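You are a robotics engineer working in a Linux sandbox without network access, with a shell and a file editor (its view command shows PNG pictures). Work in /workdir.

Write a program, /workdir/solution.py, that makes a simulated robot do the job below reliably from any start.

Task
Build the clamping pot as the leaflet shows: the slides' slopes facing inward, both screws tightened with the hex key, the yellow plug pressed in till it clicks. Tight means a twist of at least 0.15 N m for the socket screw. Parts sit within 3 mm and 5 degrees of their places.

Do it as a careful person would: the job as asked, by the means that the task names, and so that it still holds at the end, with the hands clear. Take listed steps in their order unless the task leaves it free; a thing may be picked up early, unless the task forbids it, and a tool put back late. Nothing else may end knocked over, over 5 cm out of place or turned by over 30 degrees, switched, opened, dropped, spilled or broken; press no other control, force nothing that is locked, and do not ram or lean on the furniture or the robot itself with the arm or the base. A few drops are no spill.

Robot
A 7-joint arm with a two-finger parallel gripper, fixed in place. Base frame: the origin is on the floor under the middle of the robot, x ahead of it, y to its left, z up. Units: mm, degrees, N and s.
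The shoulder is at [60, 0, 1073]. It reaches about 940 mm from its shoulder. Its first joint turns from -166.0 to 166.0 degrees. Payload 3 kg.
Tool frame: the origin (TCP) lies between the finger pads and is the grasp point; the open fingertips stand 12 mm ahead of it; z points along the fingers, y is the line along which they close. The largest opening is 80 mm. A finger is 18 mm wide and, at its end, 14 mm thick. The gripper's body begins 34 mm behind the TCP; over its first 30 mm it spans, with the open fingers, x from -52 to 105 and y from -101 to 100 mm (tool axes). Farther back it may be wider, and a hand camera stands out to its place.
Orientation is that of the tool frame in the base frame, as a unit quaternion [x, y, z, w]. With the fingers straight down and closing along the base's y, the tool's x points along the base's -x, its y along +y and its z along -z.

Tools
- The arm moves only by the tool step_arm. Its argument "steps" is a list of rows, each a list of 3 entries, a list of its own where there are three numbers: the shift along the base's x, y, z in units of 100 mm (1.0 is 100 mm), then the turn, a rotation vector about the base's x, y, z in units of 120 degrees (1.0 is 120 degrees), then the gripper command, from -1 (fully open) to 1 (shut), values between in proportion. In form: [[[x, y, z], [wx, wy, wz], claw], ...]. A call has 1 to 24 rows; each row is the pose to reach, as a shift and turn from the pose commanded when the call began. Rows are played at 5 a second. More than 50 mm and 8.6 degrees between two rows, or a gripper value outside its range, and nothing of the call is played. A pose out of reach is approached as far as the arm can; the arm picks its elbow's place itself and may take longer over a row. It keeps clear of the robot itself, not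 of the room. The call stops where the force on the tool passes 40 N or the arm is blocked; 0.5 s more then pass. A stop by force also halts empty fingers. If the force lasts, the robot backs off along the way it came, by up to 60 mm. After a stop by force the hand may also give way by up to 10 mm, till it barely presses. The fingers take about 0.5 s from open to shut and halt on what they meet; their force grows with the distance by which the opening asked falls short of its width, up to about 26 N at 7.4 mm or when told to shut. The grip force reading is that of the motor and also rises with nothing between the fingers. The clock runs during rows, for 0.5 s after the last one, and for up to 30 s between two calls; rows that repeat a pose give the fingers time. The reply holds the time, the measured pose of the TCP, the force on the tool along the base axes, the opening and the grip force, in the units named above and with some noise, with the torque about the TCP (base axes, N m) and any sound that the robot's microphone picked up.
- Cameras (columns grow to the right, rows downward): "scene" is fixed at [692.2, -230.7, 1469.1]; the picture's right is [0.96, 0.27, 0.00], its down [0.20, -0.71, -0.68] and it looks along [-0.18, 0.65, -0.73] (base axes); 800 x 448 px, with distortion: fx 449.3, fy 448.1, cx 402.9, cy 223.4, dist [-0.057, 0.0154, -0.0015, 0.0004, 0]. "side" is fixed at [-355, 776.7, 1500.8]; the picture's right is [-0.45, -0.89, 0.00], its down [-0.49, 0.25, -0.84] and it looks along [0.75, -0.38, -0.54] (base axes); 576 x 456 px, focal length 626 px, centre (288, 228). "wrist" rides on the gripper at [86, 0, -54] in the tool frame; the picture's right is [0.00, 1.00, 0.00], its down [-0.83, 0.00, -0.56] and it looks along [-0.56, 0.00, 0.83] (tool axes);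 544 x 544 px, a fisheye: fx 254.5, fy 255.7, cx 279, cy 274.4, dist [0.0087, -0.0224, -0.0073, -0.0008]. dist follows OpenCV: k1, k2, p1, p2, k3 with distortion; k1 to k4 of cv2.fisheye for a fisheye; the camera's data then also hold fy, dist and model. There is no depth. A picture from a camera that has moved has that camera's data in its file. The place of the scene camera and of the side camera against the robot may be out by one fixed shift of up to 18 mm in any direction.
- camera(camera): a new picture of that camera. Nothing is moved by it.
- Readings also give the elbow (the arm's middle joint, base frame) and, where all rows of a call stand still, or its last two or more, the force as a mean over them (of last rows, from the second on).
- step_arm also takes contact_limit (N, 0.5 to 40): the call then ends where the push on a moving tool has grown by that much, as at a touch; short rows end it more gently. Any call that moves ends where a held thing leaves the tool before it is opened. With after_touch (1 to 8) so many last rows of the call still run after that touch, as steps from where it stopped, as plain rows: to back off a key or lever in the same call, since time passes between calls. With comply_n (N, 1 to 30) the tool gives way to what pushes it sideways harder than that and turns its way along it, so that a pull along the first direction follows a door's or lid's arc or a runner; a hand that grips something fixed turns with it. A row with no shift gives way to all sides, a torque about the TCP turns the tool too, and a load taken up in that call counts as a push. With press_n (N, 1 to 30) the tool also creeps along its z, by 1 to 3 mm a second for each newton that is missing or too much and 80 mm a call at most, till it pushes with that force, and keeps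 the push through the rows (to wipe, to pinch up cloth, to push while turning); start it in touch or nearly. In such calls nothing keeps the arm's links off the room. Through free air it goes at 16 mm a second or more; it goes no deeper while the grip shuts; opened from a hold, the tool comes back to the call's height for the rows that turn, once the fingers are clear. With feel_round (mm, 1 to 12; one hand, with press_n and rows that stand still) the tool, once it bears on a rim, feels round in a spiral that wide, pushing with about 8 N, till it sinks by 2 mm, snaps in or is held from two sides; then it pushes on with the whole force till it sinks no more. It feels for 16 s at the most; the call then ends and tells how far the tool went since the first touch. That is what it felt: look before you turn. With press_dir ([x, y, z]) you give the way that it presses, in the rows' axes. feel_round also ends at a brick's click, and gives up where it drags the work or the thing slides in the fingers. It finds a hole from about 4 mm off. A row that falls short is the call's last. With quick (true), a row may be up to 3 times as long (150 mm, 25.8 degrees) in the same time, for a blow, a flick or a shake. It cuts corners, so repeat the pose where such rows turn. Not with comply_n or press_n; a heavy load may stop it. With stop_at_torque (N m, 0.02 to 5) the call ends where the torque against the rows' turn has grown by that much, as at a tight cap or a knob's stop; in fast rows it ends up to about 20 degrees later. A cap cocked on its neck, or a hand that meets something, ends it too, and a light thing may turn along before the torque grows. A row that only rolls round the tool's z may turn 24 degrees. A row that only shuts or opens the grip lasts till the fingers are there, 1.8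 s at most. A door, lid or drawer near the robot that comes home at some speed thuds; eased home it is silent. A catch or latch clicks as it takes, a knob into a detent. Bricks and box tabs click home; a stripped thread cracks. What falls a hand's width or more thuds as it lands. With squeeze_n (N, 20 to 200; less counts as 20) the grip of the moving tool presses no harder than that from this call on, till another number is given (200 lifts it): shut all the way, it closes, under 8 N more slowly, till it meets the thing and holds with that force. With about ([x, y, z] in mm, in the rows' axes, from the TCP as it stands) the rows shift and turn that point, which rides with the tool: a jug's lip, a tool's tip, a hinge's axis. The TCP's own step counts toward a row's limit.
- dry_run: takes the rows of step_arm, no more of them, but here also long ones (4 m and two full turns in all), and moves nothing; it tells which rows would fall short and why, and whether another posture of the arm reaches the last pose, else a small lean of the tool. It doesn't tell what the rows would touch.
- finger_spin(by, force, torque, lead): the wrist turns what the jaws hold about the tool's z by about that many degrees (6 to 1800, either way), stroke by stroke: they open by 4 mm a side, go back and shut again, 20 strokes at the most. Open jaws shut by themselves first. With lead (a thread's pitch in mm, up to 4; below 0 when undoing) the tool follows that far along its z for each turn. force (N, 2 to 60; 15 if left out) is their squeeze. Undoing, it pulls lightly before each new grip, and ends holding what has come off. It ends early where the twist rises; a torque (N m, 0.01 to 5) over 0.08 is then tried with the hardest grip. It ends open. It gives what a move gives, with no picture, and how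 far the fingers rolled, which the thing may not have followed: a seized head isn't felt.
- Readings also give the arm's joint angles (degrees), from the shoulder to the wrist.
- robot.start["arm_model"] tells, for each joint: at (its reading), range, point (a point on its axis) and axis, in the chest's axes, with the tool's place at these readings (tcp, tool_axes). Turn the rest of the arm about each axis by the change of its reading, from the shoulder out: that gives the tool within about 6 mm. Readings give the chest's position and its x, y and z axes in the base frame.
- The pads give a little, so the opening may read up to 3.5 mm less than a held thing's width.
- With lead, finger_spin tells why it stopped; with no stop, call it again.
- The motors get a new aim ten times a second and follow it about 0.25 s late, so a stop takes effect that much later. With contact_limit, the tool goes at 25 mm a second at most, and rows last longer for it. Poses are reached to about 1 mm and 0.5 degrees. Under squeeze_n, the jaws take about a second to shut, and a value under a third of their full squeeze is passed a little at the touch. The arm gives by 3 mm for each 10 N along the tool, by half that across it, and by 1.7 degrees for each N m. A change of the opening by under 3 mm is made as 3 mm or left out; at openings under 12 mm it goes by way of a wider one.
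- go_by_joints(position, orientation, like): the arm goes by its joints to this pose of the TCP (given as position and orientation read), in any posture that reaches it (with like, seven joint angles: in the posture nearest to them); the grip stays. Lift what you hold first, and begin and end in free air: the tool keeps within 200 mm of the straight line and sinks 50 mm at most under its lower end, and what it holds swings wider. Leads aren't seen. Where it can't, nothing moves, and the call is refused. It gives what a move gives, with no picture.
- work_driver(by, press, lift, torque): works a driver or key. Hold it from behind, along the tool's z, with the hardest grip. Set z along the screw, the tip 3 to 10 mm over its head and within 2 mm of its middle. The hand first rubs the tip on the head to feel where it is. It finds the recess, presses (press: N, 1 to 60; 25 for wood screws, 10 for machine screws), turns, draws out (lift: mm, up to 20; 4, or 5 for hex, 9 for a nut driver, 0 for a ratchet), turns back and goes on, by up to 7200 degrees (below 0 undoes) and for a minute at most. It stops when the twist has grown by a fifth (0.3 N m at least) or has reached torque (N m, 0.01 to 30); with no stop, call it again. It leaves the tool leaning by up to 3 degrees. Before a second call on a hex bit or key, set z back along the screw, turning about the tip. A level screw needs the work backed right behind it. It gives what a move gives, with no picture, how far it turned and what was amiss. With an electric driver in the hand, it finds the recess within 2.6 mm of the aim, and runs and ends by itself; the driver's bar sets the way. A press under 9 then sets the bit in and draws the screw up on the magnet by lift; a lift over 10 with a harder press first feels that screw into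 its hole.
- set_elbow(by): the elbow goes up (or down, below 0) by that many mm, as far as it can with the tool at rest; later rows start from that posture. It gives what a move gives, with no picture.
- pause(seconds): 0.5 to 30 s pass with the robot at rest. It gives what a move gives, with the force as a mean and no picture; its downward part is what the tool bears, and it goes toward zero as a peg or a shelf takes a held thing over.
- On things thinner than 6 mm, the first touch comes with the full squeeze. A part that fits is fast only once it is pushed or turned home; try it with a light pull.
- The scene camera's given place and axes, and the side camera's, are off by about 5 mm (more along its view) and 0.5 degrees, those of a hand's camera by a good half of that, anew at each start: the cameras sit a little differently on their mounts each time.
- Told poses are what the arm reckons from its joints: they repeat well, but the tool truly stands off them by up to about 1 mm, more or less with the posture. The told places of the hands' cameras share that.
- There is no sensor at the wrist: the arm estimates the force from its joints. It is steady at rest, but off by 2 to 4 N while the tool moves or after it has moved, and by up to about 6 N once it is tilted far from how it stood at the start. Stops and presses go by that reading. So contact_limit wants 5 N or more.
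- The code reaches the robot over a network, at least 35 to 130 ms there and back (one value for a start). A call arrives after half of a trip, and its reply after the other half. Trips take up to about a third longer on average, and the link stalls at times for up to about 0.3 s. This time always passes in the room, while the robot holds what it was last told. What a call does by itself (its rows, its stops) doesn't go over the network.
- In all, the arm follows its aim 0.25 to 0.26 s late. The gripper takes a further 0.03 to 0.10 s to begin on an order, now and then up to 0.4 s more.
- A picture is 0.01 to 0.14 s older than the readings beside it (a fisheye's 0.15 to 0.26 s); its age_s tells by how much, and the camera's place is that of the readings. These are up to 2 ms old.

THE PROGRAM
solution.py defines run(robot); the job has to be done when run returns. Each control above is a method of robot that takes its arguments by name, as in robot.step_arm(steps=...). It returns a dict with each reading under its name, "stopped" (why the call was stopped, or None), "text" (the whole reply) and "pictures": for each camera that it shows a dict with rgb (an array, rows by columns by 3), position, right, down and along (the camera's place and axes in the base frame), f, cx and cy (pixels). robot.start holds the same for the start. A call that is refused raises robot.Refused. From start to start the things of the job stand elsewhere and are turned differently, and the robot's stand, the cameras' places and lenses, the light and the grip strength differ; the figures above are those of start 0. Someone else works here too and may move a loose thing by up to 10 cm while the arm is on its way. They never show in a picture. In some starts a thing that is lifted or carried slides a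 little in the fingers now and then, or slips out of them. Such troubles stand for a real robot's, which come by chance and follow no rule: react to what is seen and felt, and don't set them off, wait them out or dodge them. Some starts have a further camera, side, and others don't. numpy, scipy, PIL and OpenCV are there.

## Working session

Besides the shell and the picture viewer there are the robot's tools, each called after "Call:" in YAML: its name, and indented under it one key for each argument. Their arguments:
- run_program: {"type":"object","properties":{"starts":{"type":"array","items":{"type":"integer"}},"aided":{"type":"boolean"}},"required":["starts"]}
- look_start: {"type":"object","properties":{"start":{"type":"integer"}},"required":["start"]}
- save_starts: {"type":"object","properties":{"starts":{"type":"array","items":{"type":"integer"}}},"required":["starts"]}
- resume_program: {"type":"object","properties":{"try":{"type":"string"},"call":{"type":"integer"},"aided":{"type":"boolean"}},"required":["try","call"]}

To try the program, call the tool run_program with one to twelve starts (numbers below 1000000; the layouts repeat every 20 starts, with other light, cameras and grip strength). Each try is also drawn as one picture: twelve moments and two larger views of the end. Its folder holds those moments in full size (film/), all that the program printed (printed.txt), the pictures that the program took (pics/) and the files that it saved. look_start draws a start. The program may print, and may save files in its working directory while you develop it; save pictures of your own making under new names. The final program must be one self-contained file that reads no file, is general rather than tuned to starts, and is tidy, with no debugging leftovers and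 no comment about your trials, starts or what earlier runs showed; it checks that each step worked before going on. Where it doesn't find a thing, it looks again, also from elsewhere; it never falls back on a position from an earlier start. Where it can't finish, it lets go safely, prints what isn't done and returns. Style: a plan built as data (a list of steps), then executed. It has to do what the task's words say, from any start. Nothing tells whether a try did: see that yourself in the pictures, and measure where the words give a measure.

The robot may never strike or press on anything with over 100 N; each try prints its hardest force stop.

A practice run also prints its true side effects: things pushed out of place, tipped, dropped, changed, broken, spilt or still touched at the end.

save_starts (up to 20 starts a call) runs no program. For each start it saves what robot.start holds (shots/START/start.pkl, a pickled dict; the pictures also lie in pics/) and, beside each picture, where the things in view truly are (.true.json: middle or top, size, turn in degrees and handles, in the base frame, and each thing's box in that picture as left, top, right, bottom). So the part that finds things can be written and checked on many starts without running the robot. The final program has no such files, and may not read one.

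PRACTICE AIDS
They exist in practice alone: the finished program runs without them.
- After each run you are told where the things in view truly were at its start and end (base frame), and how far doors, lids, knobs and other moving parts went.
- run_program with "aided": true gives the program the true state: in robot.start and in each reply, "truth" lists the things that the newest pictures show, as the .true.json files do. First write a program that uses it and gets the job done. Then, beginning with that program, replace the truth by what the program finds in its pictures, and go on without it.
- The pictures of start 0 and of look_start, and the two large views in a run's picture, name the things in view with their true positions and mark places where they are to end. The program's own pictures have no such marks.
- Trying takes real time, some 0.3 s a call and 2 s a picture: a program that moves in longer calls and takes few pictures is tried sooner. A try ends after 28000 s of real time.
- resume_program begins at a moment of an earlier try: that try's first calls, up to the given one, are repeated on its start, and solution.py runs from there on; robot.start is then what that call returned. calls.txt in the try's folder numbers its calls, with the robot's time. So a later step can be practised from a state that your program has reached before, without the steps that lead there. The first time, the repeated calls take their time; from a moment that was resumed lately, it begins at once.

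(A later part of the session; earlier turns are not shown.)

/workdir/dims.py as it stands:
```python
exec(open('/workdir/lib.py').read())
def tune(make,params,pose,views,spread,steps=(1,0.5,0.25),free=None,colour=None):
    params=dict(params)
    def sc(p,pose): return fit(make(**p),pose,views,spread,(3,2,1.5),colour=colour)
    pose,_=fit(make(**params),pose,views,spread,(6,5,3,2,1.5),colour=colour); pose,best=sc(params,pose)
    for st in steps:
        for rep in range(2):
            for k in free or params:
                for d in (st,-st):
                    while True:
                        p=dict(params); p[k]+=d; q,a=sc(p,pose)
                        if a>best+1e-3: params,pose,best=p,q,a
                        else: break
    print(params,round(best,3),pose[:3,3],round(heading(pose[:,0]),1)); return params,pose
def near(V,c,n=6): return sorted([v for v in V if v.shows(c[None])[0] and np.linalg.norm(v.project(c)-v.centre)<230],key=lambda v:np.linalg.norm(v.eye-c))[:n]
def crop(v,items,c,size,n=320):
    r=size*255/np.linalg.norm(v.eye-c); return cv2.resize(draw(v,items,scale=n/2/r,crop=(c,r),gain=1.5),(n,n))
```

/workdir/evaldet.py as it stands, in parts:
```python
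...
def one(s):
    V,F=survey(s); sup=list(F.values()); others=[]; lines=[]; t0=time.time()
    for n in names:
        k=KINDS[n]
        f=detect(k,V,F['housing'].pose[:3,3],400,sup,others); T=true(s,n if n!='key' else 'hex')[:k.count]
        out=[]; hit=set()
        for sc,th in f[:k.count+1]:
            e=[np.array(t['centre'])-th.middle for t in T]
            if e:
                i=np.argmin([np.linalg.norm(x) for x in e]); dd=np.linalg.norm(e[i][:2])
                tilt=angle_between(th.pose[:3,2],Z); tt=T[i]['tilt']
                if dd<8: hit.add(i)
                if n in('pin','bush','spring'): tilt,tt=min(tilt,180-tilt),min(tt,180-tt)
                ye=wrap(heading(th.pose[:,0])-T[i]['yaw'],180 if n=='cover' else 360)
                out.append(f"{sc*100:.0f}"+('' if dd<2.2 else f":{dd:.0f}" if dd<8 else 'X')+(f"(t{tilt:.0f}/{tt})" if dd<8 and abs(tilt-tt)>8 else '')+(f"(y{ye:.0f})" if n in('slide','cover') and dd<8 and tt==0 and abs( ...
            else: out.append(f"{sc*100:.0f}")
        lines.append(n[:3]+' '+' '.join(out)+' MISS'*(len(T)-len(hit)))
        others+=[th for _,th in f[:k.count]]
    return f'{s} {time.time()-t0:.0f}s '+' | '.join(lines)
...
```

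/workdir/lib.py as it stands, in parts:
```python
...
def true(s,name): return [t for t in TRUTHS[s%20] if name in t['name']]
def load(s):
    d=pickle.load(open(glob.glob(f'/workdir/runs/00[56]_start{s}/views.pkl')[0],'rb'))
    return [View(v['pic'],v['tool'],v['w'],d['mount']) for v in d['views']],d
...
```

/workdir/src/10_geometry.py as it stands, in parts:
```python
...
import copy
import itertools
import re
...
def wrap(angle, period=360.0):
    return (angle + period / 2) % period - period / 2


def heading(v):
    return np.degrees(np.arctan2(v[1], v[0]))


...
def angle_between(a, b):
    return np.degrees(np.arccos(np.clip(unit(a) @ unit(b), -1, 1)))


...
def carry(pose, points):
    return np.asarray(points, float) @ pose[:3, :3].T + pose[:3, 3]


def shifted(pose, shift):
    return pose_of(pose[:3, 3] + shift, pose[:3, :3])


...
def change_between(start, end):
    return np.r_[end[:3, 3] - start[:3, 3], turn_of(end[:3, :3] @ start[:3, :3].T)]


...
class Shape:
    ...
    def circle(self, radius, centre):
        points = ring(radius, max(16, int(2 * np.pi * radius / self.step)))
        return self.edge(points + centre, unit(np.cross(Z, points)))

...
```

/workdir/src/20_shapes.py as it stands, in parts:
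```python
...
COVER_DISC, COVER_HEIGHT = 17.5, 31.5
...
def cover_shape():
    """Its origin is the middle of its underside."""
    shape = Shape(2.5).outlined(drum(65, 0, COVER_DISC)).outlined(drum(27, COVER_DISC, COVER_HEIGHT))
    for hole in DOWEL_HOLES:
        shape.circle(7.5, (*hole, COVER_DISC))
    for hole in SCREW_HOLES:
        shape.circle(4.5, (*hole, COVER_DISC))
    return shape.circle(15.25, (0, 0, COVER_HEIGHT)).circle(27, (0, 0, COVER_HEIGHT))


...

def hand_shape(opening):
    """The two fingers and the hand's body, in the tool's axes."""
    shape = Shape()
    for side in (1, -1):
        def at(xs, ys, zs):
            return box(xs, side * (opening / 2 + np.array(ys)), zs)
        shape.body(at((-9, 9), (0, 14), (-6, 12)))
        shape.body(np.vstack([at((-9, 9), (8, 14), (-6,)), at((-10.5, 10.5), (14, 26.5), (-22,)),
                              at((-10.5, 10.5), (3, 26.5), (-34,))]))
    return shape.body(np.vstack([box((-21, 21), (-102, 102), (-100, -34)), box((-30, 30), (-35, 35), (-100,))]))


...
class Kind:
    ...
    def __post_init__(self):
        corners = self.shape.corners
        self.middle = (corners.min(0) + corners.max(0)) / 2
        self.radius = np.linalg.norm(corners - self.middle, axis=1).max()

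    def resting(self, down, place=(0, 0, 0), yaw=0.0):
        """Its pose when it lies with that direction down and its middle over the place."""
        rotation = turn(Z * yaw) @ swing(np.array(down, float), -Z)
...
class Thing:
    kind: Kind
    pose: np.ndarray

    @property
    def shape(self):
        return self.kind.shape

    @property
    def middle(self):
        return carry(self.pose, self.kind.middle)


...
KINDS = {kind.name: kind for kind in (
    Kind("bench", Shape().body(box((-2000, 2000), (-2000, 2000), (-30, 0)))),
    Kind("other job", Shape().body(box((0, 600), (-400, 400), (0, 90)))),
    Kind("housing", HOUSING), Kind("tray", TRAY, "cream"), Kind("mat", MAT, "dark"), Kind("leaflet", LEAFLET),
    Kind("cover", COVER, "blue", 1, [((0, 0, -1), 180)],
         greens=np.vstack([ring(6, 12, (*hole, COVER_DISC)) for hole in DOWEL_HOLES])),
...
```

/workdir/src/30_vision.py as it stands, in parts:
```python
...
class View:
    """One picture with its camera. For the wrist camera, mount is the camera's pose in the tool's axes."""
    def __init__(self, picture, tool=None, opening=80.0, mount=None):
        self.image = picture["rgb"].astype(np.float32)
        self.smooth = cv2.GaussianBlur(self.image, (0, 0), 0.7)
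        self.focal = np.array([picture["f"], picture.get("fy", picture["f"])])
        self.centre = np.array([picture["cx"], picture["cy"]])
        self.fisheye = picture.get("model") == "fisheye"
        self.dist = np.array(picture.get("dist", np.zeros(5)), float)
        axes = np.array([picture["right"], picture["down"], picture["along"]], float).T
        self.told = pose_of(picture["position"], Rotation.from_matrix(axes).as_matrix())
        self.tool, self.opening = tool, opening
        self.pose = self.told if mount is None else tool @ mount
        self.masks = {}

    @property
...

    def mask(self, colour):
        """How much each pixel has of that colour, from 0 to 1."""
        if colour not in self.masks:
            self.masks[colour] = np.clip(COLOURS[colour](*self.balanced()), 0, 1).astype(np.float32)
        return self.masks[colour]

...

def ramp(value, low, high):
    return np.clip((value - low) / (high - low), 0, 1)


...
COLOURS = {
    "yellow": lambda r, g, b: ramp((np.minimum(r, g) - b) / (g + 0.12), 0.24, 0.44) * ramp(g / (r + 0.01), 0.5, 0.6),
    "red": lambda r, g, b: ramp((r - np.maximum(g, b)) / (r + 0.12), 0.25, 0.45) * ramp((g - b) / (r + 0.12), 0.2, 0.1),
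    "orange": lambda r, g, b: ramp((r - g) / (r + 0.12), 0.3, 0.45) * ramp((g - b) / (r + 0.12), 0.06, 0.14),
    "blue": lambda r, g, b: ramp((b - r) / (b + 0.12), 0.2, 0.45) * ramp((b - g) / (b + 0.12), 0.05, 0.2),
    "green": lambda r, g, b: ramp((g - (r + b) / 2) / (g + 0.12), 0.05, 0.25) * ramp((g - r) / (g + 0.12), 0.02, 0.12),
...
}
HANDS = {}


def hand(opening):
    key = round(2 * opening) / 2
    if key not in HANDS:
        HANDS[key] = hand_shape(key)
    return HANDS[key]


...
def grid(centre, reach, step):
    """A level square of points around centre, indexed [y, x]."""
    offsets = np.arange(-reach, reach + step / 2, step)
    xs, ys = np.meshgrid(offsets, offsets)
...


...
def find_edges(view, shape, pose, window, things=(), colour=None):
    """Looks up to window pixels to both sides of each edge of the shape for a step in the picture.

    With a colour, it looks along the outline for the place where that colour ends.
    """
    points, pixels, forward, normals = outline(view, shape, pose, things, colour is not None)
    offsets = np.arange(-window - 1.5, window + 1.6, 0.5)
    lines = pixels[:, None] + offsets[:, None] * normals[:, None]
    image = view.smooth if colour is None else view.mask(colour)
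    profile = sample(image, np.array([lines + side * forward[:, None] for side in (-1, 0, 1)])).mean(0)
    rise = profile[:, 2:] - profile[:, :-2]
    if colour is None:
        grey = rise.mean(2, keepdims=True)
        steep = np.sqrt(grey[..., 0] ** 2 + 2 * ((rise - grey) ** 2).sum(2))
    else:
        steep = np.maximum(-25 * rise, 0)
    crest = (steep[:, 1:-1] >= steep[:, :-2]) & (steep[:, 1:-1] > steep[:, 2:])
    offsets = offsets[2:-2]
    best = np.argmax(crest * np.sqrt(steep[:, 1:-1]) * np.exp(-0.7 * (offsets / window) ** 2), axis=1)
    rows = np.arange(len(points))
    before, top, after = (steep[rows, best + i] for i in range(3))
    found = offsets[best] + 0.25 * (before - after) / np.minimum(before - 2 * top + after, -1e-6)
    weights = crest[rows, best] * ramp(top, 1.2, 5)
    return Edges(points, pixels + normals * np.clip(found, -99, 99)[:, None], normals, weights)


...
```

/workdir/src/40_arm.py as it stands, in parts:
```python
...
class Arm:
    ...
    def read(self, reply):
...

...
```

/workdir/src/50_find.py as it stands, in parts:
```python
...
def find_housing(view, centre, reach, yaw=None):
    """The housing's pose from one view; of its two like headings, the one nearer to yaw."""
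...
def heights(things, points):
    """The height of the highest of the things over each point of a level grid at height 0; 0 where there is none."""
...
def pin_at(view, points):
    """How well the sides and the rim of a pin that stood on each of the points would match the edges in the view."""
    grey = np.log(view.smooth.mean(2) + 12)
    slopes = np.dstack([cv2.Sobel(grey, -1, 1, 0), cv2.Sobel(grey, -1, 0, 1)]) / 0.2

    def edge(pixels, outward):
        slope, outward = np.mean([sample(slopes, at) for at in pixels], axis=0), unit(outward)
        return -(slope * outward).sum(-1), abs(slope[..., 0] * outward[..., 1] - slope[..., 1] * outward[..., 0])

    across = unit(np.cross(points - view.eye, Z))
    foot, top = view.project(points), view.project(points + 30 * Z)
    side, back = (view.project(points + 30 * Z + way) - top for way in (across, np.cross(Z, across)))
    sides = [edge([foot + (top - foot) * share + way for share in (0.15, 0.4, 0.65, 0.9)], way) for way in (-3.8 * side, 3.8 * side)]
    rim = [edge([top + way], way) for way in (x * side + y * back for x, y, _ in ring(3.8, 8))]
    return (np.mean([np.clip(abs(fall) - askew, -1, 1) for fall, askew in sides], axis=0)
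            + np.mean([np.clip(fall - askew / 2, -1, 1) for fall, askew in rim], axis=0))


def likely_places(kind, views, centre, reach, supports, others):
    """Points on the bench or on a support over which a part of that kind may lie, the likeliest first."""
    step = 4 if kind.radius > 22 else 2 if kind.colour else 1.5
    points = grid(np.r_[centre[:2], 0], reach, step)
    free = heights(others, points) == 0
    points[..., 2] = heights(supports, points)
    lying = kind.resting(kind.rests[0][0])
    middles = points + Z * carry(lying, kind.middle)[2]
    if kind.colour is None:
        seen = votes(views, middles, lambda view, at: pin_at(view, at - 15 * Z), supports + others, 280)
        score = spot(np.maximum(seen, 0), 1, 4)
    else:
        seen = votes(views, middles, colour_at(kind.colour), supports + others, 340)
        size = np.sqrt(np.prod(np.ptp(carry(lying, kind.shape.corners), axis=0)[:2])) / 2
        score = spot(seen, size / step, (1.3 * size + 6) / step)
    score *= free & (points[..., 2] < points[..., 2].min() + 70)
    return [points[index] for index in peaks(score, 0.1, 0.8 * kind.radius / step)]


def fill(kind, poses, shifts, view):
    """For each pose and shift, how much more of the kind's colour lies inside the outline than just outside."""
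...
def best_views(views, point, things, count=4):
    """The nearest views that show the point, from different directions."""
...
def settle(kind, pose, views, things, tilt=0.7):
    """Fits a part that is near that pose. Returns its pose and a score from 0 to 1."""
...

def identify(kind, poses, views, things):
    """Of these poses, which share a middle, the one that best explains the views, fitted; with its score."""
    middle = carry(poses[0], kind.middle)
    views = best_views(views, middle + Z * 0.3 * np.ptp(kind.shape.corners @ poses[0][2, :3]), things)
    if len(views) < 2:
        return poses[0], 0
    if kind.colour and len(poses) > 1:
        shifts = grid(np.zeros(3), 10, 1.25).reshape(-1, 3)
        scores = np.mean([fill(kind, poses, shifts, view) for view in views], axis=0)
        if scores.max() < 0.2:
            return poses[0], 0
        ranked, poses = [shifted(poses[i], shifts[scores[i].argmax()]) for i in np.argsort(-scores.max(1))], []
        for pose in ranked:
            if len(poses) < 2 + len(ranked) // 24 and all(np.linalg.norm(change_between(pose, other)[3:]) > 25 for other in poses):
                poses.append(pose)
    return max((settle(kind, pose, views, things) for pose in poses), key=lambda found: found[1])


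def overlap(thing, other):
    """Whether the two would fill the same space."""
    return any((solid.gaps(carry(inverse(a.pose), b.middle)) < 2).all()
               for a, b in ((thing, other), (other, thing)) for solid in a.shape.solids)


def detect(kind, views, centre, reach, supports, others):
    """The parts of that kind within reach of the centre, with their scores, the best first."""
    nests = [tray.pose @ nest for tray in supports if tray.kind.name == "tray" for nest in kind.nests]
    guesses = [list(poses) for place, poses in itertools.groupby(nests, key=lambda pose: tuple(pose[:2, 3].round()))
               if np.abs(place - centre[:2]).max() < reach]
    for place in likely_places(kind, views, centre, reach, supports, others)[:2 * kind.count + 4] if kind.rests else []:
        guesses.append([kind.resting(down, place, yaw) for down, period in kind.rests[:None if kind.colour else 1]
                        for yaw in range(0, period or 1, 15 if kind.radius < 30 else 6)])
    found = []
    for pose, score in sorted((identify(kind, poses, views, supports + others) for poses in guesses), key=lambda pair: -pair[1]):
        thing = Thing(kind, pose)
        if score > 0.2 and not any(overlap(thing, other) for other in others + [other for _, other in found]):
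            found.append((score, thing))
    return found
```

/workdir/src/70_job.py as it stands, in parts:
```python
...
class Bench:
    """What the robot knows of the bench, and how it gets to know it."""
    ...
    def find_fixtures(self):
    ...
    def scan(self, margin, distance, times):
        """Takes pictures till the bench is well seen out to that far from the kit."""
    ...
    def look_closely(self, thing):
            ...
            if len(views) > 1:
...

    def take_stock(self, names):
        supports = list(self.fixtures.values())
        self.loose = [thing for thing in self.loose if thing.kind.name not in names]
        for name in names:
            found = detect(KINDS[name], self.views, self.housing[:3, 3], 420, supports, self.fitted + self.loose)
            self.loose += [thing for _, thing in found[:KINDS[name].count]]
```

View /tmp/a.png

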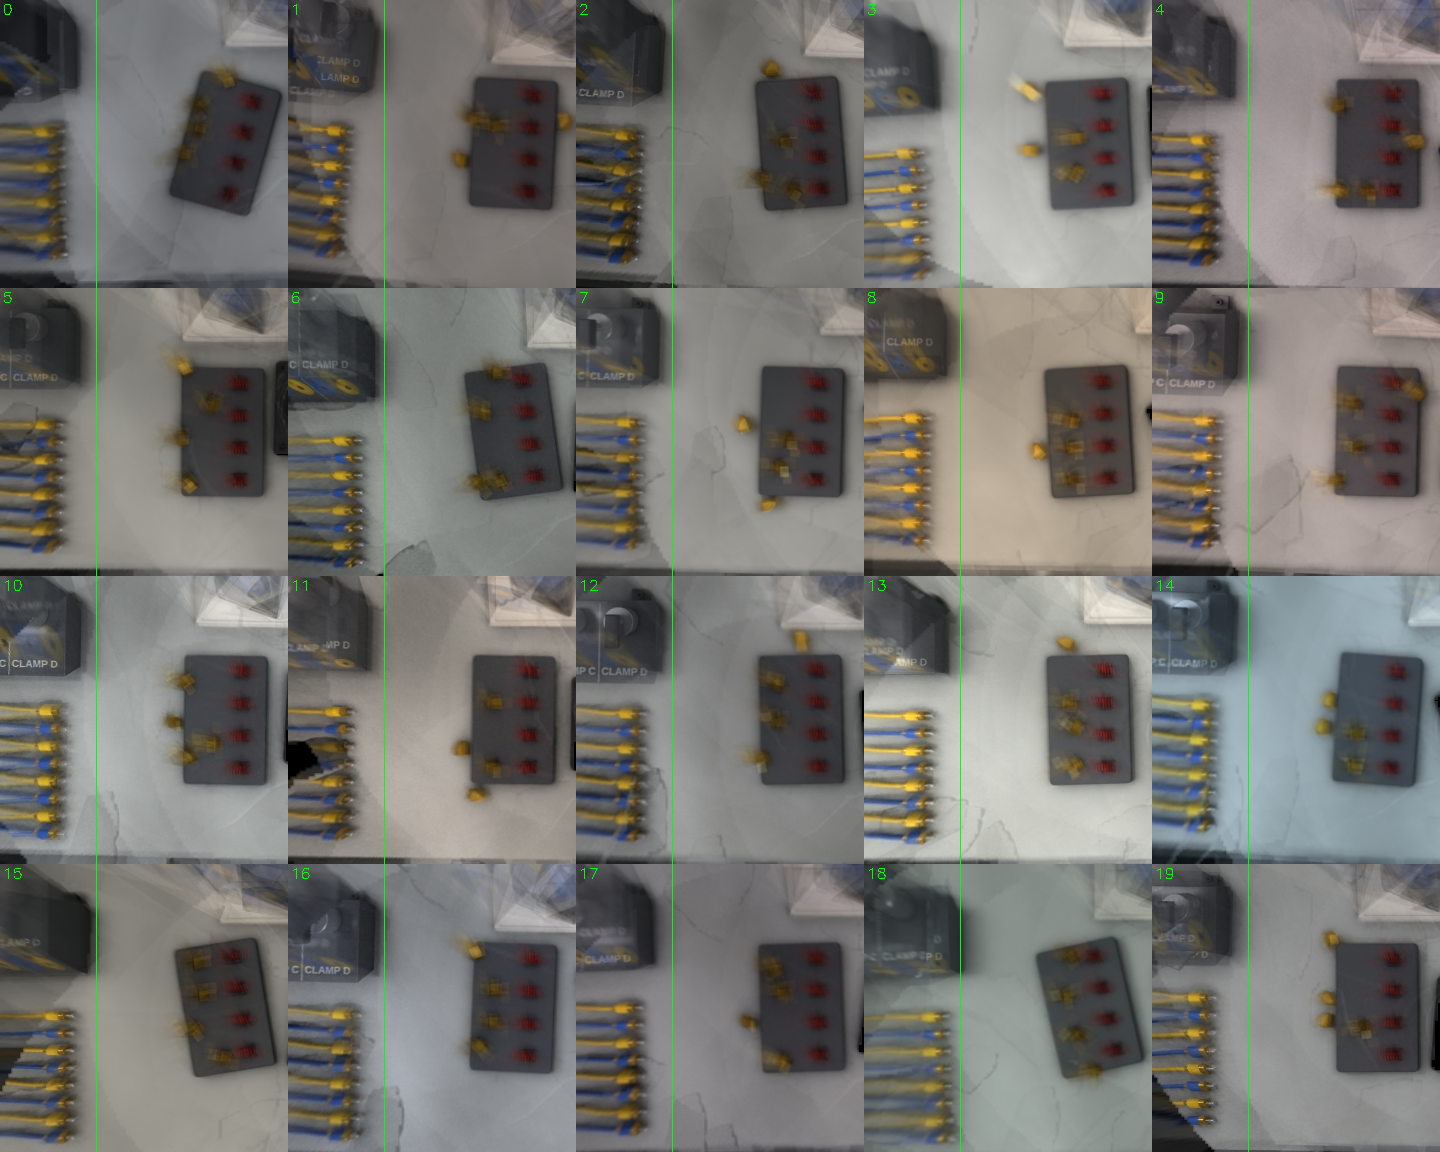

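```bash
cd /workdir && python3 - <<'E'
p='/workdir/src/50_find.py'; s=open(p).read()
i=s.index('def identify('); j=s.index('def overlap(')
s=s[:i]+'''def identify(kind, poses, slack, views, things):
    """Of these poses, each shifted by up to slack, the one that best explains the views, fitted; with its score."""
    middle = carry(poses[0], kind.middle)
    views = best_views(views, middle + Z * 0.3 * np.ptp(kind.shape.corners @ poses[0][2, :3]), things)
    if len(views) < 2:
        return poses[0], 0
    if kind.colour:
        shifts = grid(np.zeros(3), slack, 1.25).reshape(-1, 3)
        scores = np.mean([fill(kind, poses, shifts, view) for view in views], axis=0)
        if scores.max() < 0.02 * slack:
            return poses[0], 0
        ranked, poses = [shifted(poses[i], shifts[scores[i].argmax()]) for i in np.argsort(-scores.max(1))], []
        for pose in ranked:
            if len(poses) < 2 + len(ranked) // 24 \\
                    and all(np.linalg.norm(change_between(pose, other)[3:]) > 1.6 * kind.grain for other in poses):
                poses.append(pose)
    return max((settle(kind, pose, views, things) for pose in poses), key=lambda found: found[1])


'''+s[j:]
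i=s.index('def detect(')
s=s[:i]+'''def detect(kind, views, centre, reach, supports, others):
    """The parts of that kind within reach of the centre, the surest first."""
    nests = [tray.pose @ nest for tray in supports if tray.kind.name == "tray" for nest in kind.nests]
    guesses = [(list(poses), 0) for place, poses in itertools.groupby(nests, key=lambda pose: tuple(pose[:2, 3].round()))
               if np.abs(place - centre[:2]).max() < reach]
    for place in likely_places(kind, views, centre, reach, supports, others)[:2 + min(int(reach / 40), 2 * kind.count + 2)]:
        for height in np.unique(heights(supports, grid(place * (1, 1, 0), 7, 7)).round(1)):
            guesses.append(([kind.resting(down, np.r_[place[:2], height], yaw) for down, period in kind.rests[:None if kind.colour else 1]
                             for yaw in np.arange(0, period or 1, kind.grain)], 10))
    found = []
    for pose, score in sorted((identify(kind, *guess, views, supports + others) for guess in guesses), key=lambda pair: -pair[1]):
        thing = Thing(kind, pose, score)
        if score > 0.2 and not any(overlap(thing, other) for other in others + found):
            found.append(thing)
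    return found
'''
s=s.replace('''    step = 4 if kind.radius''','''    if not kind.rests:
        return []
    step = 4 if kind.radius''')
open(p,'w').write(s)
p='/workdir/src/20_shapes.py'; s=open(p).read()
s=s.replace('''        self.radius = np.linalg.norm(corners - self.middle, axis=1).max()

    def resting''','''        self.radius = np.linalg.norm(corners - self.middle, axis=1).max()
        self.grain = np.degrees(4 / self.radius)        # the least turn that is worth telling apart

    def resting''')
s=s.replace('''    pose: np.ndarray

    @property
    def shape''','''    pose: np.ndarray
    score: float = 1.0      # how well it matched the pictures

    @property
    def shape''')
s=s.replace("        shape.circle(7.5, (*hole, COVER_DISC))","        shape.circle(7.5, (*hole, COVER_DISC)).circle(4.2, (*hole, COVER_DISC))")
open(p,'w').write(s)
p='/workdir/src/70_job.py'; s=open(p).read()
s=s.replace("self.loose += [thing for _, thing in found[:KINDS[name].count]]","self.loose += found[:KINDS[name].count]")
open(p,'w').write(s)
p='/workdir/evaldet.py'; s=open(p).read()
s=s.replace("for sc,th in f[:k.count+1]:","for sc,th in [(t.score,t) for t in f[:k.count+1]]:").replace("[th for _,th in f[:k.count]]","f[:k.count]")
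open(p,'w').write(s)
E
cat > solution.py <<'E'
exec(open('/workdir/lib.py').read())
def run(robot):
    b=Bench(robot); LOG=[]; tag=['scan']
    def look():
        r=robot.camera(camera='wrist'); p=r['pictures']['wrist']; a=b.arm
        LOG.append(dict(pic=dict(p),tool=a.pose,w=a.opening,tag=tag[0],truth=r.get('truth'))); return View(p,a.pose,a.opening,a.mount)
    b.arm.look=look
    t=time.process_time()
    b.find_housing(); b.find_fixtures()
    b.scan(50,260,1); b.find_fixtures()
    if len(b.fixtures)<6: b.scan(120,260,2); b.find_fixtures()
    b.take_stock(['cover','key','plug','bush']); n=len(LOG)
    b.scan(90,190,2.5); b.find_fixtures(); m=len(LOG)
    b.take_stock(['cover','key','plug','bush','slide','spring','screw','pin'])
    for i,th in enumerate(b.loose):
        if th.kind.name!='spring' or i%2: tag[0]=i; b.look_closely(th)
    print(n,m,len(LOG),round(time.process_time()-t))
    pickle.dump(dict(views=LOG,mount=b.arm.mount,housing=b.housing,fixtures={k:t.pose for k,t in b.fixtures.items()},loose=[(t.kind.name,t.pose,t.score) for t in b.loose]),open('views.pkl','wb'))
E
OMP_NUM_THREADS=1 python3 evaldet.py 1,3,4,5,9,14,18 cover,plug,slide | cut -c1-130
```

```text
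1 33s cov 74 | plu 87 | sli 80 75 72 69 38X
3 14s cov 65 | plu 82 | sli 71:2 58 55 52 44X
4 26s cov 75 | plu 71 | sli 78 77 67 64 60X
5 24s cov 74 | plu 75 | sli 81 73X 71 68 67
9 22s cov 77 | plu 86 | sli 79 72 67 66 50X
14 22s cov 72 | plu 86 | sli 78 78 72 63(y-6) 53X
18 20s cov 72 | plu 59 | sli 75 73 71 69 68X
```

Call:
run_program:
  starts: [41,43,44,45,47,52,56,57,58]

```text
start 41: the program ran to its end; ended at 263 s after 129 calls; force stops 0; side effects: none; picture: runs/017_start41/film.png
truly, at the start (base frame, mm): pot housing middle [569.0, 396.0, 762.0], turned -44.0 degrees; bronze slide middle [399.0, 607.0, 760.0], turned -44.0 degrees; die spring middle [394.0, 462.0, 760.0], turned 47.0 degrees; bronze slide middle [340.0, 571.0, 748.0], turned 41.0 degrees; die spring middle [428.0, 499.0, 760.0], turned 47.0 degrees; bronze slide middle [419.0, 575.0, 760.0], turned -43.0 degrees; die spring middle [462.0, 536.0, 760.0], turned 47.0 degrees; bronze slide middle [510.0, 509.0, 748.0], turned 61.0 degrees; die spring middle [495.0, 572.0, 760.0], turned 47.0 degrees; centre bush middle [631.0, 249.0, 779.0], turned -45.0 degrees; pot cover middle [727.0, 281.0, 780.0], turned -45.0 degrees; dowel pin middle [651.0, 329.0, 755.0], turned 143.0 degrees; dowel pin middle [590.0, 56.0, 755.0], turned 175.0 degrees; socket screw middle [522.0, 197.0, 745.0], turned 51.0 degrees; socket screw middle [798.0, 227.0, 745.0], turned -73.0 degrees; chip plug middle [635.0, 119.0, 766.0], turned -45.0 degrees
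truly, at the end (base frame, mm): pot housing middle [569.0, 396.0, 762.0], turned -44.0 degrees; bronze slide middle [399.0, 607.0, 760.0], turned -44.0 degrees; die spring middle [394.0, 462.0, 760.0], turned 47.0 degrees; bronze slide middle [340.0, 571.0, 748.0], turned 41.0 degrees; die spring middle [428.0, 499.0, 760.0], turned 47.0 degrees; bronze slide middle [419.0, 575.0, 760.0], turned -43.0 degrees; die spring middle [462.0, 536.0, 760.0], turned 47.0 degrees; bronze slide middle [510.0, 509.0, 748.0], turned 61.0 degrees; die spring middle [495.0, 572.0, 760.0], turned 47.0 degrees; centre bush middle [631.0, 249.0, 779.0], turned -45.0 degrees; pot cover middle [727.0, 281.0, 780.0], turned -45.0 degrees; dowel pin middle [651.0, 329.0, 755.0], turned 143.0 degrees; dowel pin middle [590.0, 56.0, 755.0], turned 175.0 degrees; socket screw middle [522.0, 197.0, 745.0], turned 51.0 degrees; socket screw middle [798.0, 227.0, 745.0], turned -73.0 degrees; chip plug middle [635.0, 119.0, 766.0], turned -45.0 degrees
9 19 61 130

start 43: the simulator could not run this start; take another

start 44: the program did not end by itself; ended at 85 s after 45 calls; force stops 0; side effects: none; picture: runs/017_start44/film.png
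truly, at the start (base frame, mm): pot housing middle [518.0, 492.0, 762.0], turned 67.0 degrees; bronze slide middle [355.0, 627.0, 760.0], turned -45.0 degrees; die spring middle [385.0, 599.0, 760.0], turned 45.0 degrees; bronze slide middle [324.0, 658.0, 760.0], turned 120.0 degrees; die spring middle [421.0, 635.0, 760.0], turned 45.0 degrees; bronze slide middle [415.0, 754.0, 760.0], turned -45.0 degrees; die spring middle [456.0, 670.0, 760.0], turned 45.0 degrees; bronze slide middle [464.0, 627.0, 760.0], turned 159.0 degrees; die spring middle [491.0, 706.0, 760.0], turned 45.0 degrees; centre bush middle [632.0, 391.0, 779.0], turned -45.0 degrees; pot cover middle [727.0, 423.0, 780.0], turned -45.0 degrees; dowel pin middle [687.0, 552.0, 755.0], turned -45.0 degrees; dowel pin middle [534.0, 312.0, 755.0], turned 94.0 degrees; socket screw middle [594.0, 363.0, 763.0], turned -45.0 degrees; socket screw middle [622.0, 335.0, 763.0], turned -45.0 degrees; chip plug middle [635.0, 260.0, 766.0], turned -45.0 degrees
truly, at the end (base frame, mm): pot housing middle [518.0, 492.0, 762.0], turned 67.0 degrees; bronze slide middle [355.0, 627.0, 760.0], turned -45.0 degrees; die spring middle [385.0, 599.0, 760.0], turned 45.0 degrees; bronze slide middle [324.0, 658.0, 760.0], turned 120.0 degrees; die spring middle [421.0, 635.0, 760.0], turned 45.0 degrees; bronze slide middle [415.0, 754.0, 760.0], turned -45.0 degrees; die spring middle [456.0, 670.0, 760.0], turned 45.0 degrees; bronze slide middle [464.0, 627.0, 760.0], turned 159.0 degrees; die spring middle [491.0, 706.0, 760.0], turned 45.0 degrees; centre bush middle [632.0, 391.0, 779.0], turned -45.0 degrees; pot cover middle [727.0, 423.0, 780.0], turned -45.0 degrees; dowel pin middle [687.0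, 552.0, 755.0], turned -45.0 degrees; dowel pin middle [534.0, 312.0, 755.0], turned 94.0 degrees; socket screw middle [594.0, 363.0, 763.0], turned -45.0 degrees; socket screw middle [622.0, 335.0, 763.0], turned -45.0 degrees; chip plug middle [635.0, 260.0, 766.0], turned -45.0 degrees

start 45: the simulator could not run this start; take another

start 47: the simulator could not run this start; take another

start 52: the program ran to its end; ended at 348 s after 134 calls; force stops 0; side effects: none; picture: runs/017_start52/film.png
truly, at the start (base frame, mm): pot housing middle [529.0, 391.0, 762.0], turned -40.0 degrees; bronze slide middle [325.0, 532.0, 760.0], turned 150.0 degrees; die spring middle [382.0, 460.0, 760.0], turned 47.0 degrees; bronze slide middle [384.0, 558.0, 760.0], turned 53.0 degrees; die spring middle [416.0, 497.0, 760.0], turned 47.0 degrees; bronze slide middle [423.0, 599.0, 760.0], turned 131.0 degrees; die spring middle [450.0, 534.0, 760.0], turned 47.0 degrees; bronze slide middle [500.0, 627.0, 746.0], turned 50.0 degrees; die spring middle [484.0, 570.0, 760.0], turned 47.0 degrees; centre bush middle [631.0, 250.0, 779.0], turned -45.0 degrees; pot cover middle [727.0, 281.0, 780.0], turned -45.0 degrees; dowel pin middle [515.0, 199.0, 755.0], turned -73.0 degrees; socket screw middle [588.0, 266.0, 745.0], turned 168.0 degrees; socket screw middle [622.0, 194.0, 763.0], turned -45.0 degrees; chip plug middle [635.0, 119.0, 766.0], turned -45.0 degrees; orange hex key middle [673.0, 157.0, 799.0], turned 45.0 degrees
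truly, at the end (base frame, mm): pot housing middle [529.0, 391.0, 762.0], turned -40.0 degrees; bronze slide middle [325.0, 532.0, 760.0], turned 150.0 degrees; die spring middle [382.0, 460.0, 760.0], turned 47.0 degrees; bronze slide middle [384.0, 558.0, 760.0], turned 53.0 degrees; die spring middle [416.0, 497.0, 760.0], turned 47.0 degrees; bronze slide middle [411.0, 571.0, 760.0], turned 145.0 degrees; die spring middle [450.0, 534.0, 760.0], turned 47.0 degrees; bronze slide middle [500.0, 627.0, 746.0], turned 50.0 degrees; die spring middle [484.0, 570.0, 760.0], turned 47.0 degrees; centre bush middle [631.0, 250.0, 779.0], turned -45.0 degrees; pot cover middle [727.0, 281.0, 780.0], turned -45.0 degrees; dowel pin middle [515.0, 199.0, 755.0], turned -73.0 degrees; socket screw middle [588.0, 266.0, 745.0], turned 168.0 degrees; socket screw middle [622.0, 194.0, 763.0], turned -45.0 degrees; chip plug middle [635.0, 119.0, 766.0], turned -45.0 degrees; blue hose plug middle [83.0, 593.0, 747.0], turned -136.0 degrees
10 21 61 106

start 56: the simulator could not run this start; take another

start 57: the program ran to its end; ended at 248 s after 129 calls; force stops 0; side effects: none; picture: runs/017_start57/film.png
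truly, at the start (base frame, mm): pot housing middle [567.0, 418.0, 762.0], turned -57.0 degrees; bronze slide middle [465.0, 634.0, 760.0], turned 154.0 degrees; die spring middle [416.0, 489.0, 760.0], turned 45.0 degrees; bronze slide middle [369.0, 525.0, 760.0], turned 107.0 degrees; die spring middle [451.0, 525.0, 760.0], turned 45.0 degrees; bronze slide middle [445.0, 601.0, 760.0], turned -45.0 degrees; die spring middle [486.0, 560.0, 760.0], turned 45.0 degrees; bronze slide middle [373.0, 610.0, 751.0], turned -47.0 degrees; die spring middle [522.0, 595.0, 760.0], turned 45.0 degrees; centre bush middle [667.0, 285.0, 779.0], turned -45.0 degrees; pot cover middle [762.0, 317.0, 780.0], turned -45.0 degrees; dowel pin middle [603.0, 165.0, 755.0], turned -57.0 degrees; dowel pin middle [634.0, 140.0, 755.0], turned -127.0 degrees; socket screw middle [629.0, 257.0, 763.0], turned -45.0 degrees; socket screw middle [730.0, 154.0, 745.0], turned -17.0 degrees; chip plug middle [670.0, 154.0, 766.0], turned -45.0 degrees
truly, at the end (base frame, mm): pot housing middle [567.0, 418.0, 762.0], turned -57.0 degrees; bronze slide middle [465.0, 634.0, 760.0], turned 154.0 degrees; die spring middle [416.0, 489.0, 760.0], turned 45.0 degrees; bronze slide middle [369.0, 525.0, 760.0], turned 107.0 degrees; die spring middle [451.0, 525.0, 760.0], turned 45.0 degrees; bronze slide middle [445.0, 601.0, 760.0], turned -45.0 degrees; die spring middle [486.0, 560.0, 760.0], turned 45.0 degrees; bronze slide middle [373.0, 610.0, 751.0], turned -47.0 degrees; die spring middle [522.0, 595.0, 760.0], turned 45.0 degrees; centre bush middle [667.0, 285.0, 779.0], turned -45.0 degrees; pot cover middle [762.0, 317.0, 780.0], turned -45.0 degrees; dowel pin middle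 [603.0, 165.0, 755.0], turned -57.0 degrees; dowel pin middle [634.0, 140.0, 755.0], turned -127.0 degrees; socket screw middle [629.0, 257.0, 763.0], turned -45.0 degrees; socket screw middle [730.0, 154.0, 745.0], turned -17.0 degrees; chip plug middle [670.0, 154.0, 766.0], turned -45.0 degrees
9 21 61 93

start 58: the simulator could not run this start; take another
```

```bash
cd /workdir && ls runs | grep 017; cat runs/017_start44/printed.txt | tail -5; tail -3 runs/017_start44/calls.txt; free -m; cat /sys/fs/cgroup/memory.max /sys/fs/cgroup/memory.events 2>/dev/null; nproc; df -h . | tail -1; du -sh runs
```

```text
017_start41
017_start43
017_start44
017_start45
017_start47
017_start52
017_start56
017_start57
017_start58
43 80.4 s camera
44 84.4 s step_arm
45 84.5 s camera
               total        used        free      shared  buff/cache   available
Mem:            3984         356        3525          13         322        3628
Swap:              0           0           0
2
/dev/vda        252G  3.1G   79G   4% /
1.6G	runs
```

```bash
cd /workdir && python3 - <<'E'
p='/workdir/src/30_vision.py'; s=open(p).read()
s=s.replace('''        self.image = picture["rgb"].astype(np.float32)
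        self.smooth = cv2.GaussianBlur(self.image, (0, 0), 0.7)
''','''        self.image = picture["rgb"]
''').replace("        self.masks = {}\n","")
i=s.index('    def mask(self'); j=s.index('def ramp(')
s=s[:i]+'''    @functools.lru_cache(maxsize=6)
    def smooth(self):
        return cv2.GaussianBlur(self.image.astype(np.float32), (0, 0), 0.7)

    @functools.lru_cache(maxsize=30)
    def mask(self, colour):
        """How much each pixel has of that colour, from 0 to 1. The picture's light grey parts count as white."""
        pixels = self.smooth()[::6, ::6].reshape(-1, 3)
        grey = pixels[(np.ptp(pixels, axis=1) < 0.2 * pixels.max(1)) & (pixels.min(1) > 25)]
        white = np.median(grey / grey.mean(1, keepdims=True), axis=0) * np.percentile(grey.mean(1), 65)
        return COLOURS[colour](*(plane / float(full) for plane, full in zip(cv2.split(self.smooth()), white)))


'''+s[j:]
s=s.replace("image = view.smooth if","image = view.smooth() if")
s=s.replace('''HANDS = {}


def hand(opening):
    key = round(2 * opening) / 2
    if key not in HANDS:
        HANDS[key] = hand_shape(key)
    return HANDS[key]
''','''

def hand(opening):
    return hand_shape(round(2 * opening) / 2)
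''')
open(p,'w').write(s)
p='/workdir/src/20_shapes.py'; s=open(p).read()
s=s.replace("def hand_shape(","@functools.lru_cache(maxsize=None)\ndef hand_shape(")
open(p,'w').write(s)
p='/workdir/src/10_geometry.py'; s=open(p).read()
s=s.replace("import itertools","import functools\nimport itertools")
open(p,'w').write(s)
p='/workdir/src/50_find.py'; s=open(p).read()
s=s.replace("view.smooth.mean(2)","view.smooth().mean(2)")
open(p,'w').write(s)
E
cat >> lib.py <<'E'
def dataset(run):
    d=pickle.load(open(glob.glob(f'/workdir/runs/{run}/views.pkl')[0],'rb'))
    V=[View(v['pic'],v['tool'],v['w'],d['mount']) for v in d['views']]
    for v,e in zip(V,d['views']): v.tag=e['tag']
    b=Bench.__new__(Bench); b.arm=Arm.__new__(Arm); b.arm.mount=d['mount']; b.fitted=[]; b.load=None
    b.fixtures={k:Thing(KINDS[k],p) for k,p in d['fixtures'].items()}; b.views=[v for v in V[1:] if v.tag=='scan']
    b.loose=[Thing(KINDS[n],p,sc) for n,p,sc in d.get('loose',[])]
    return b,V
E
cat > /tmp/t.py <<'E'
exec(open('/workdir/dims.py').read())
import cProfile,pstats,resource
b,V=dataset('017_start41')
pr=cProfile.Profile(); pr.enable()
b.take_stock(['cover','key','plug','bush','slide','spring','screw','pin'])
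pr.disable(); pstats.Stats(pr).sort_stats('cumtime').print_stats(28)
print(resource.getrusage(0).ru_maxrss/1e3,time.process_time())
E
python3 /tmp/t.py | cut -c1-130 | grep -v '^$' | sed 's#/workdir/src/##; s#/usr/local/lib/python3[.0-9]*/[a-z-]*/##'
```

```text
         25784567 function calls (25704323 primitive calls) in 59.447 seconds
   Ordered by: cumulative time
   List reduced from 342 to 28 due to restriction <28>
   ncalls  tottime  percall  cumtime  percall filename:lineno(function)
        1    0.001    0.001   59.447   59.447 70_job.py:113(take_stock)
        8    0.010    0.001   59.446    7.431 50_find.py:240(detect)
76008/29797    0.035    0.000   54.877    0.002 {built-in method builtins.sorted}
      160    0.003    0.000   54.866    0.343 50_find.py:250(<genexpr>)
      152    0.022    0.000   54.863    0.361 50_find.py:215(identify)
33364/121    0.007    0.000   28.292    0.234 {built-in method builtins.max}
      552    0.001    0.000   28.290    0.051 50_find.py:231(<genexpr>)
      431    0.008    0.000   28.289    0.066 50_find.py:205(settle)
      821    0.677    0.001   25.779    0.031 30_vision.py:191(fit)
      455    1.080    0.002   25.263    0.056 50_find.py:164(fill)
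    26011   19.559    0.001   19.559    0.001 {matchTemplate}
     9849    1.080    0.000   16.736    0.002 30_vision.py:161(find_edges)
    11497    0.189    0.000   15.887    0.001 30_vision.py:151(outline)
    12770    0.369    0.000   12.969    0.001 30_vision.py:51(shows)
   169036    0.388    0.000   11.618    0.000 10_geometry.py:197(hides)
   299831    4.034    0.000   10.511    0.000 10_geometry.py:130(hides)
   278537    3.991    0.000    6.791    0.000 30_vision.py:29(lens)
    29547    0.166    0.000    6.289    0.000 30_vision.py:142(slopes)
   206829    0.395    0.000    6.082    0.000 30_vision.py:139(misses)
  1386809    4.375    0.000    4.375    0.000 {method 'reduce' of 'numpy.ufunc' objects}
    11497    0.386    0.000    3.880    0.000 10_geometry.py:202(edges_from)
        8    0.010    0.001    3.618    0.452 50_find.py:143(likely_places)
   344792    1.050    0.000    3.465    0.000 10_geometry.py:22(unit)
    42127    0.293    0.000    3.397    0.000 30_vision.py:104(sample)
        7    0.210    0.030    2.910    0.416 50_find.py:57(votes)
    71708    0.389    0.000    2.797    0.000 30_vision.py:43(project)
283.304 60.074237561
```

```bash
cd /workdir && cat > evalclose.py <<'E'
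exec(open('/workdir/dims.py').read())
def show(th,s):
    n=th.kind.name; T=true(s,n if n!='key' else 'hex')
    if not T: return f'{n[:3]} {th.score*100:.0f}'
    e=[np.array(t['centre'])-th.middle for t in T]; i=np.argmin([np.linalg.norm(x) for x in e]); dd=np.linalg.norm(e[i][:2])
    tilt=angle_between(th.pose[:3,2],Z); tt=T[i]['tilt']
    if n in('pin','bush','spring'): tilt,tt=min(tilt,180-tilt),min(tt,180-tt)
    ye=wrap(heading(th.pose[:,0])-T[i]['yaw'],180 if n=='cover' else 360)
    return f"{n[:3]} {th.score*100:.0f}"+('' if dd<1.8 else f":{dd:.0f}" if dd<8 else 'X')+(f"(t{tilt:.0f}/{tt})" if dd<8 and abs(tilt-tt)>5 else '')+(f"(y{ye:.0f})" if n in('slide','cover') and dd<8 and tt==0 and abs(ye)>2 else '')
if __name__=='__main__':
  for run in sys.argv[1:]:
    s=int(run.split('start')[1]); b,V=dataset(run); old=list(b.loose); t=time.time()
    b.take_stock(['cover','key','plug','bush','slide','spring','screw','pin'])
    print(s,'%.0fs'%(time.time()-t),' '.join(show(t,s) for t in b.loose)); out=[]; t=time.time()
    for i,th in enumerate(old):
        W=[v for v in V if v.tag==i]
        if W:
            f=detect(th.kind,W,th.middle,25+th.kind.radius,list(b.fixtures.values()),[o for o in old if o is not th])
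            out.append(f'[{len(W)}]'+(show(f[0],s) if f else 'NONE '+show(th,s)))
    print('   close','%.0fs'%(time.time()-t),' '.join(out))
E
python3 evalclose.py 017_start41 017_start52 017_start57
```

```text
41 17s cov 68 key 55 plu 89 bus 48 sli 78 sli 78 sli 77 sli 76 spr 80 spr 73 spr 72 spr 71 scr 64 scr 54 pin 78 pin 35X
   close 4s [3]cov 77 [3]key 65 [2]plu 90 [3]bus 42 [3]sli 70 [3]sli 79 [3]sli 65 [3]sli 76 [3]spr 71 [3]spr 74 [3]scr 54 [4]scr 43 [3]pin 75 [3]pin 32X
52 17s cov 77 key 40 plu 93 bus 56 sli 80 sli 69 sli 66 sli 62(y3) spr 73 spr 71 spr 68 spr 65 scr 77 scr 51
   close 4s [3]cov 78 [3]key 56 [2]plu 90 [3]bus 43 [2]sli 86 [3]sli 64X [3]sli 70 [3]sli 72 [3]spr 65 [3]spr 68 [4]scr 74 [2]scr 42 [3]NONE pin 26X [3]NONE pin 26X
57 16s cov 67 plu 86 bus 45 sli 65(y-3) sli 61(y3) sli 61 sli 53 spr 61 spr 61 spr 57 spr 54 scr 44 scr 38 pin 54 pin 50
   close 4s [3]cov 71 [3]key 61 [2]plu 72 [3]bus 46 [3]sli 66 [3]sli 51 [3]sli 69 [3]sli 65 [3]spr 66 [3]spr 71 [3]scr 35 [2]scr 63 [3]pin 60 [3]pin 48
```

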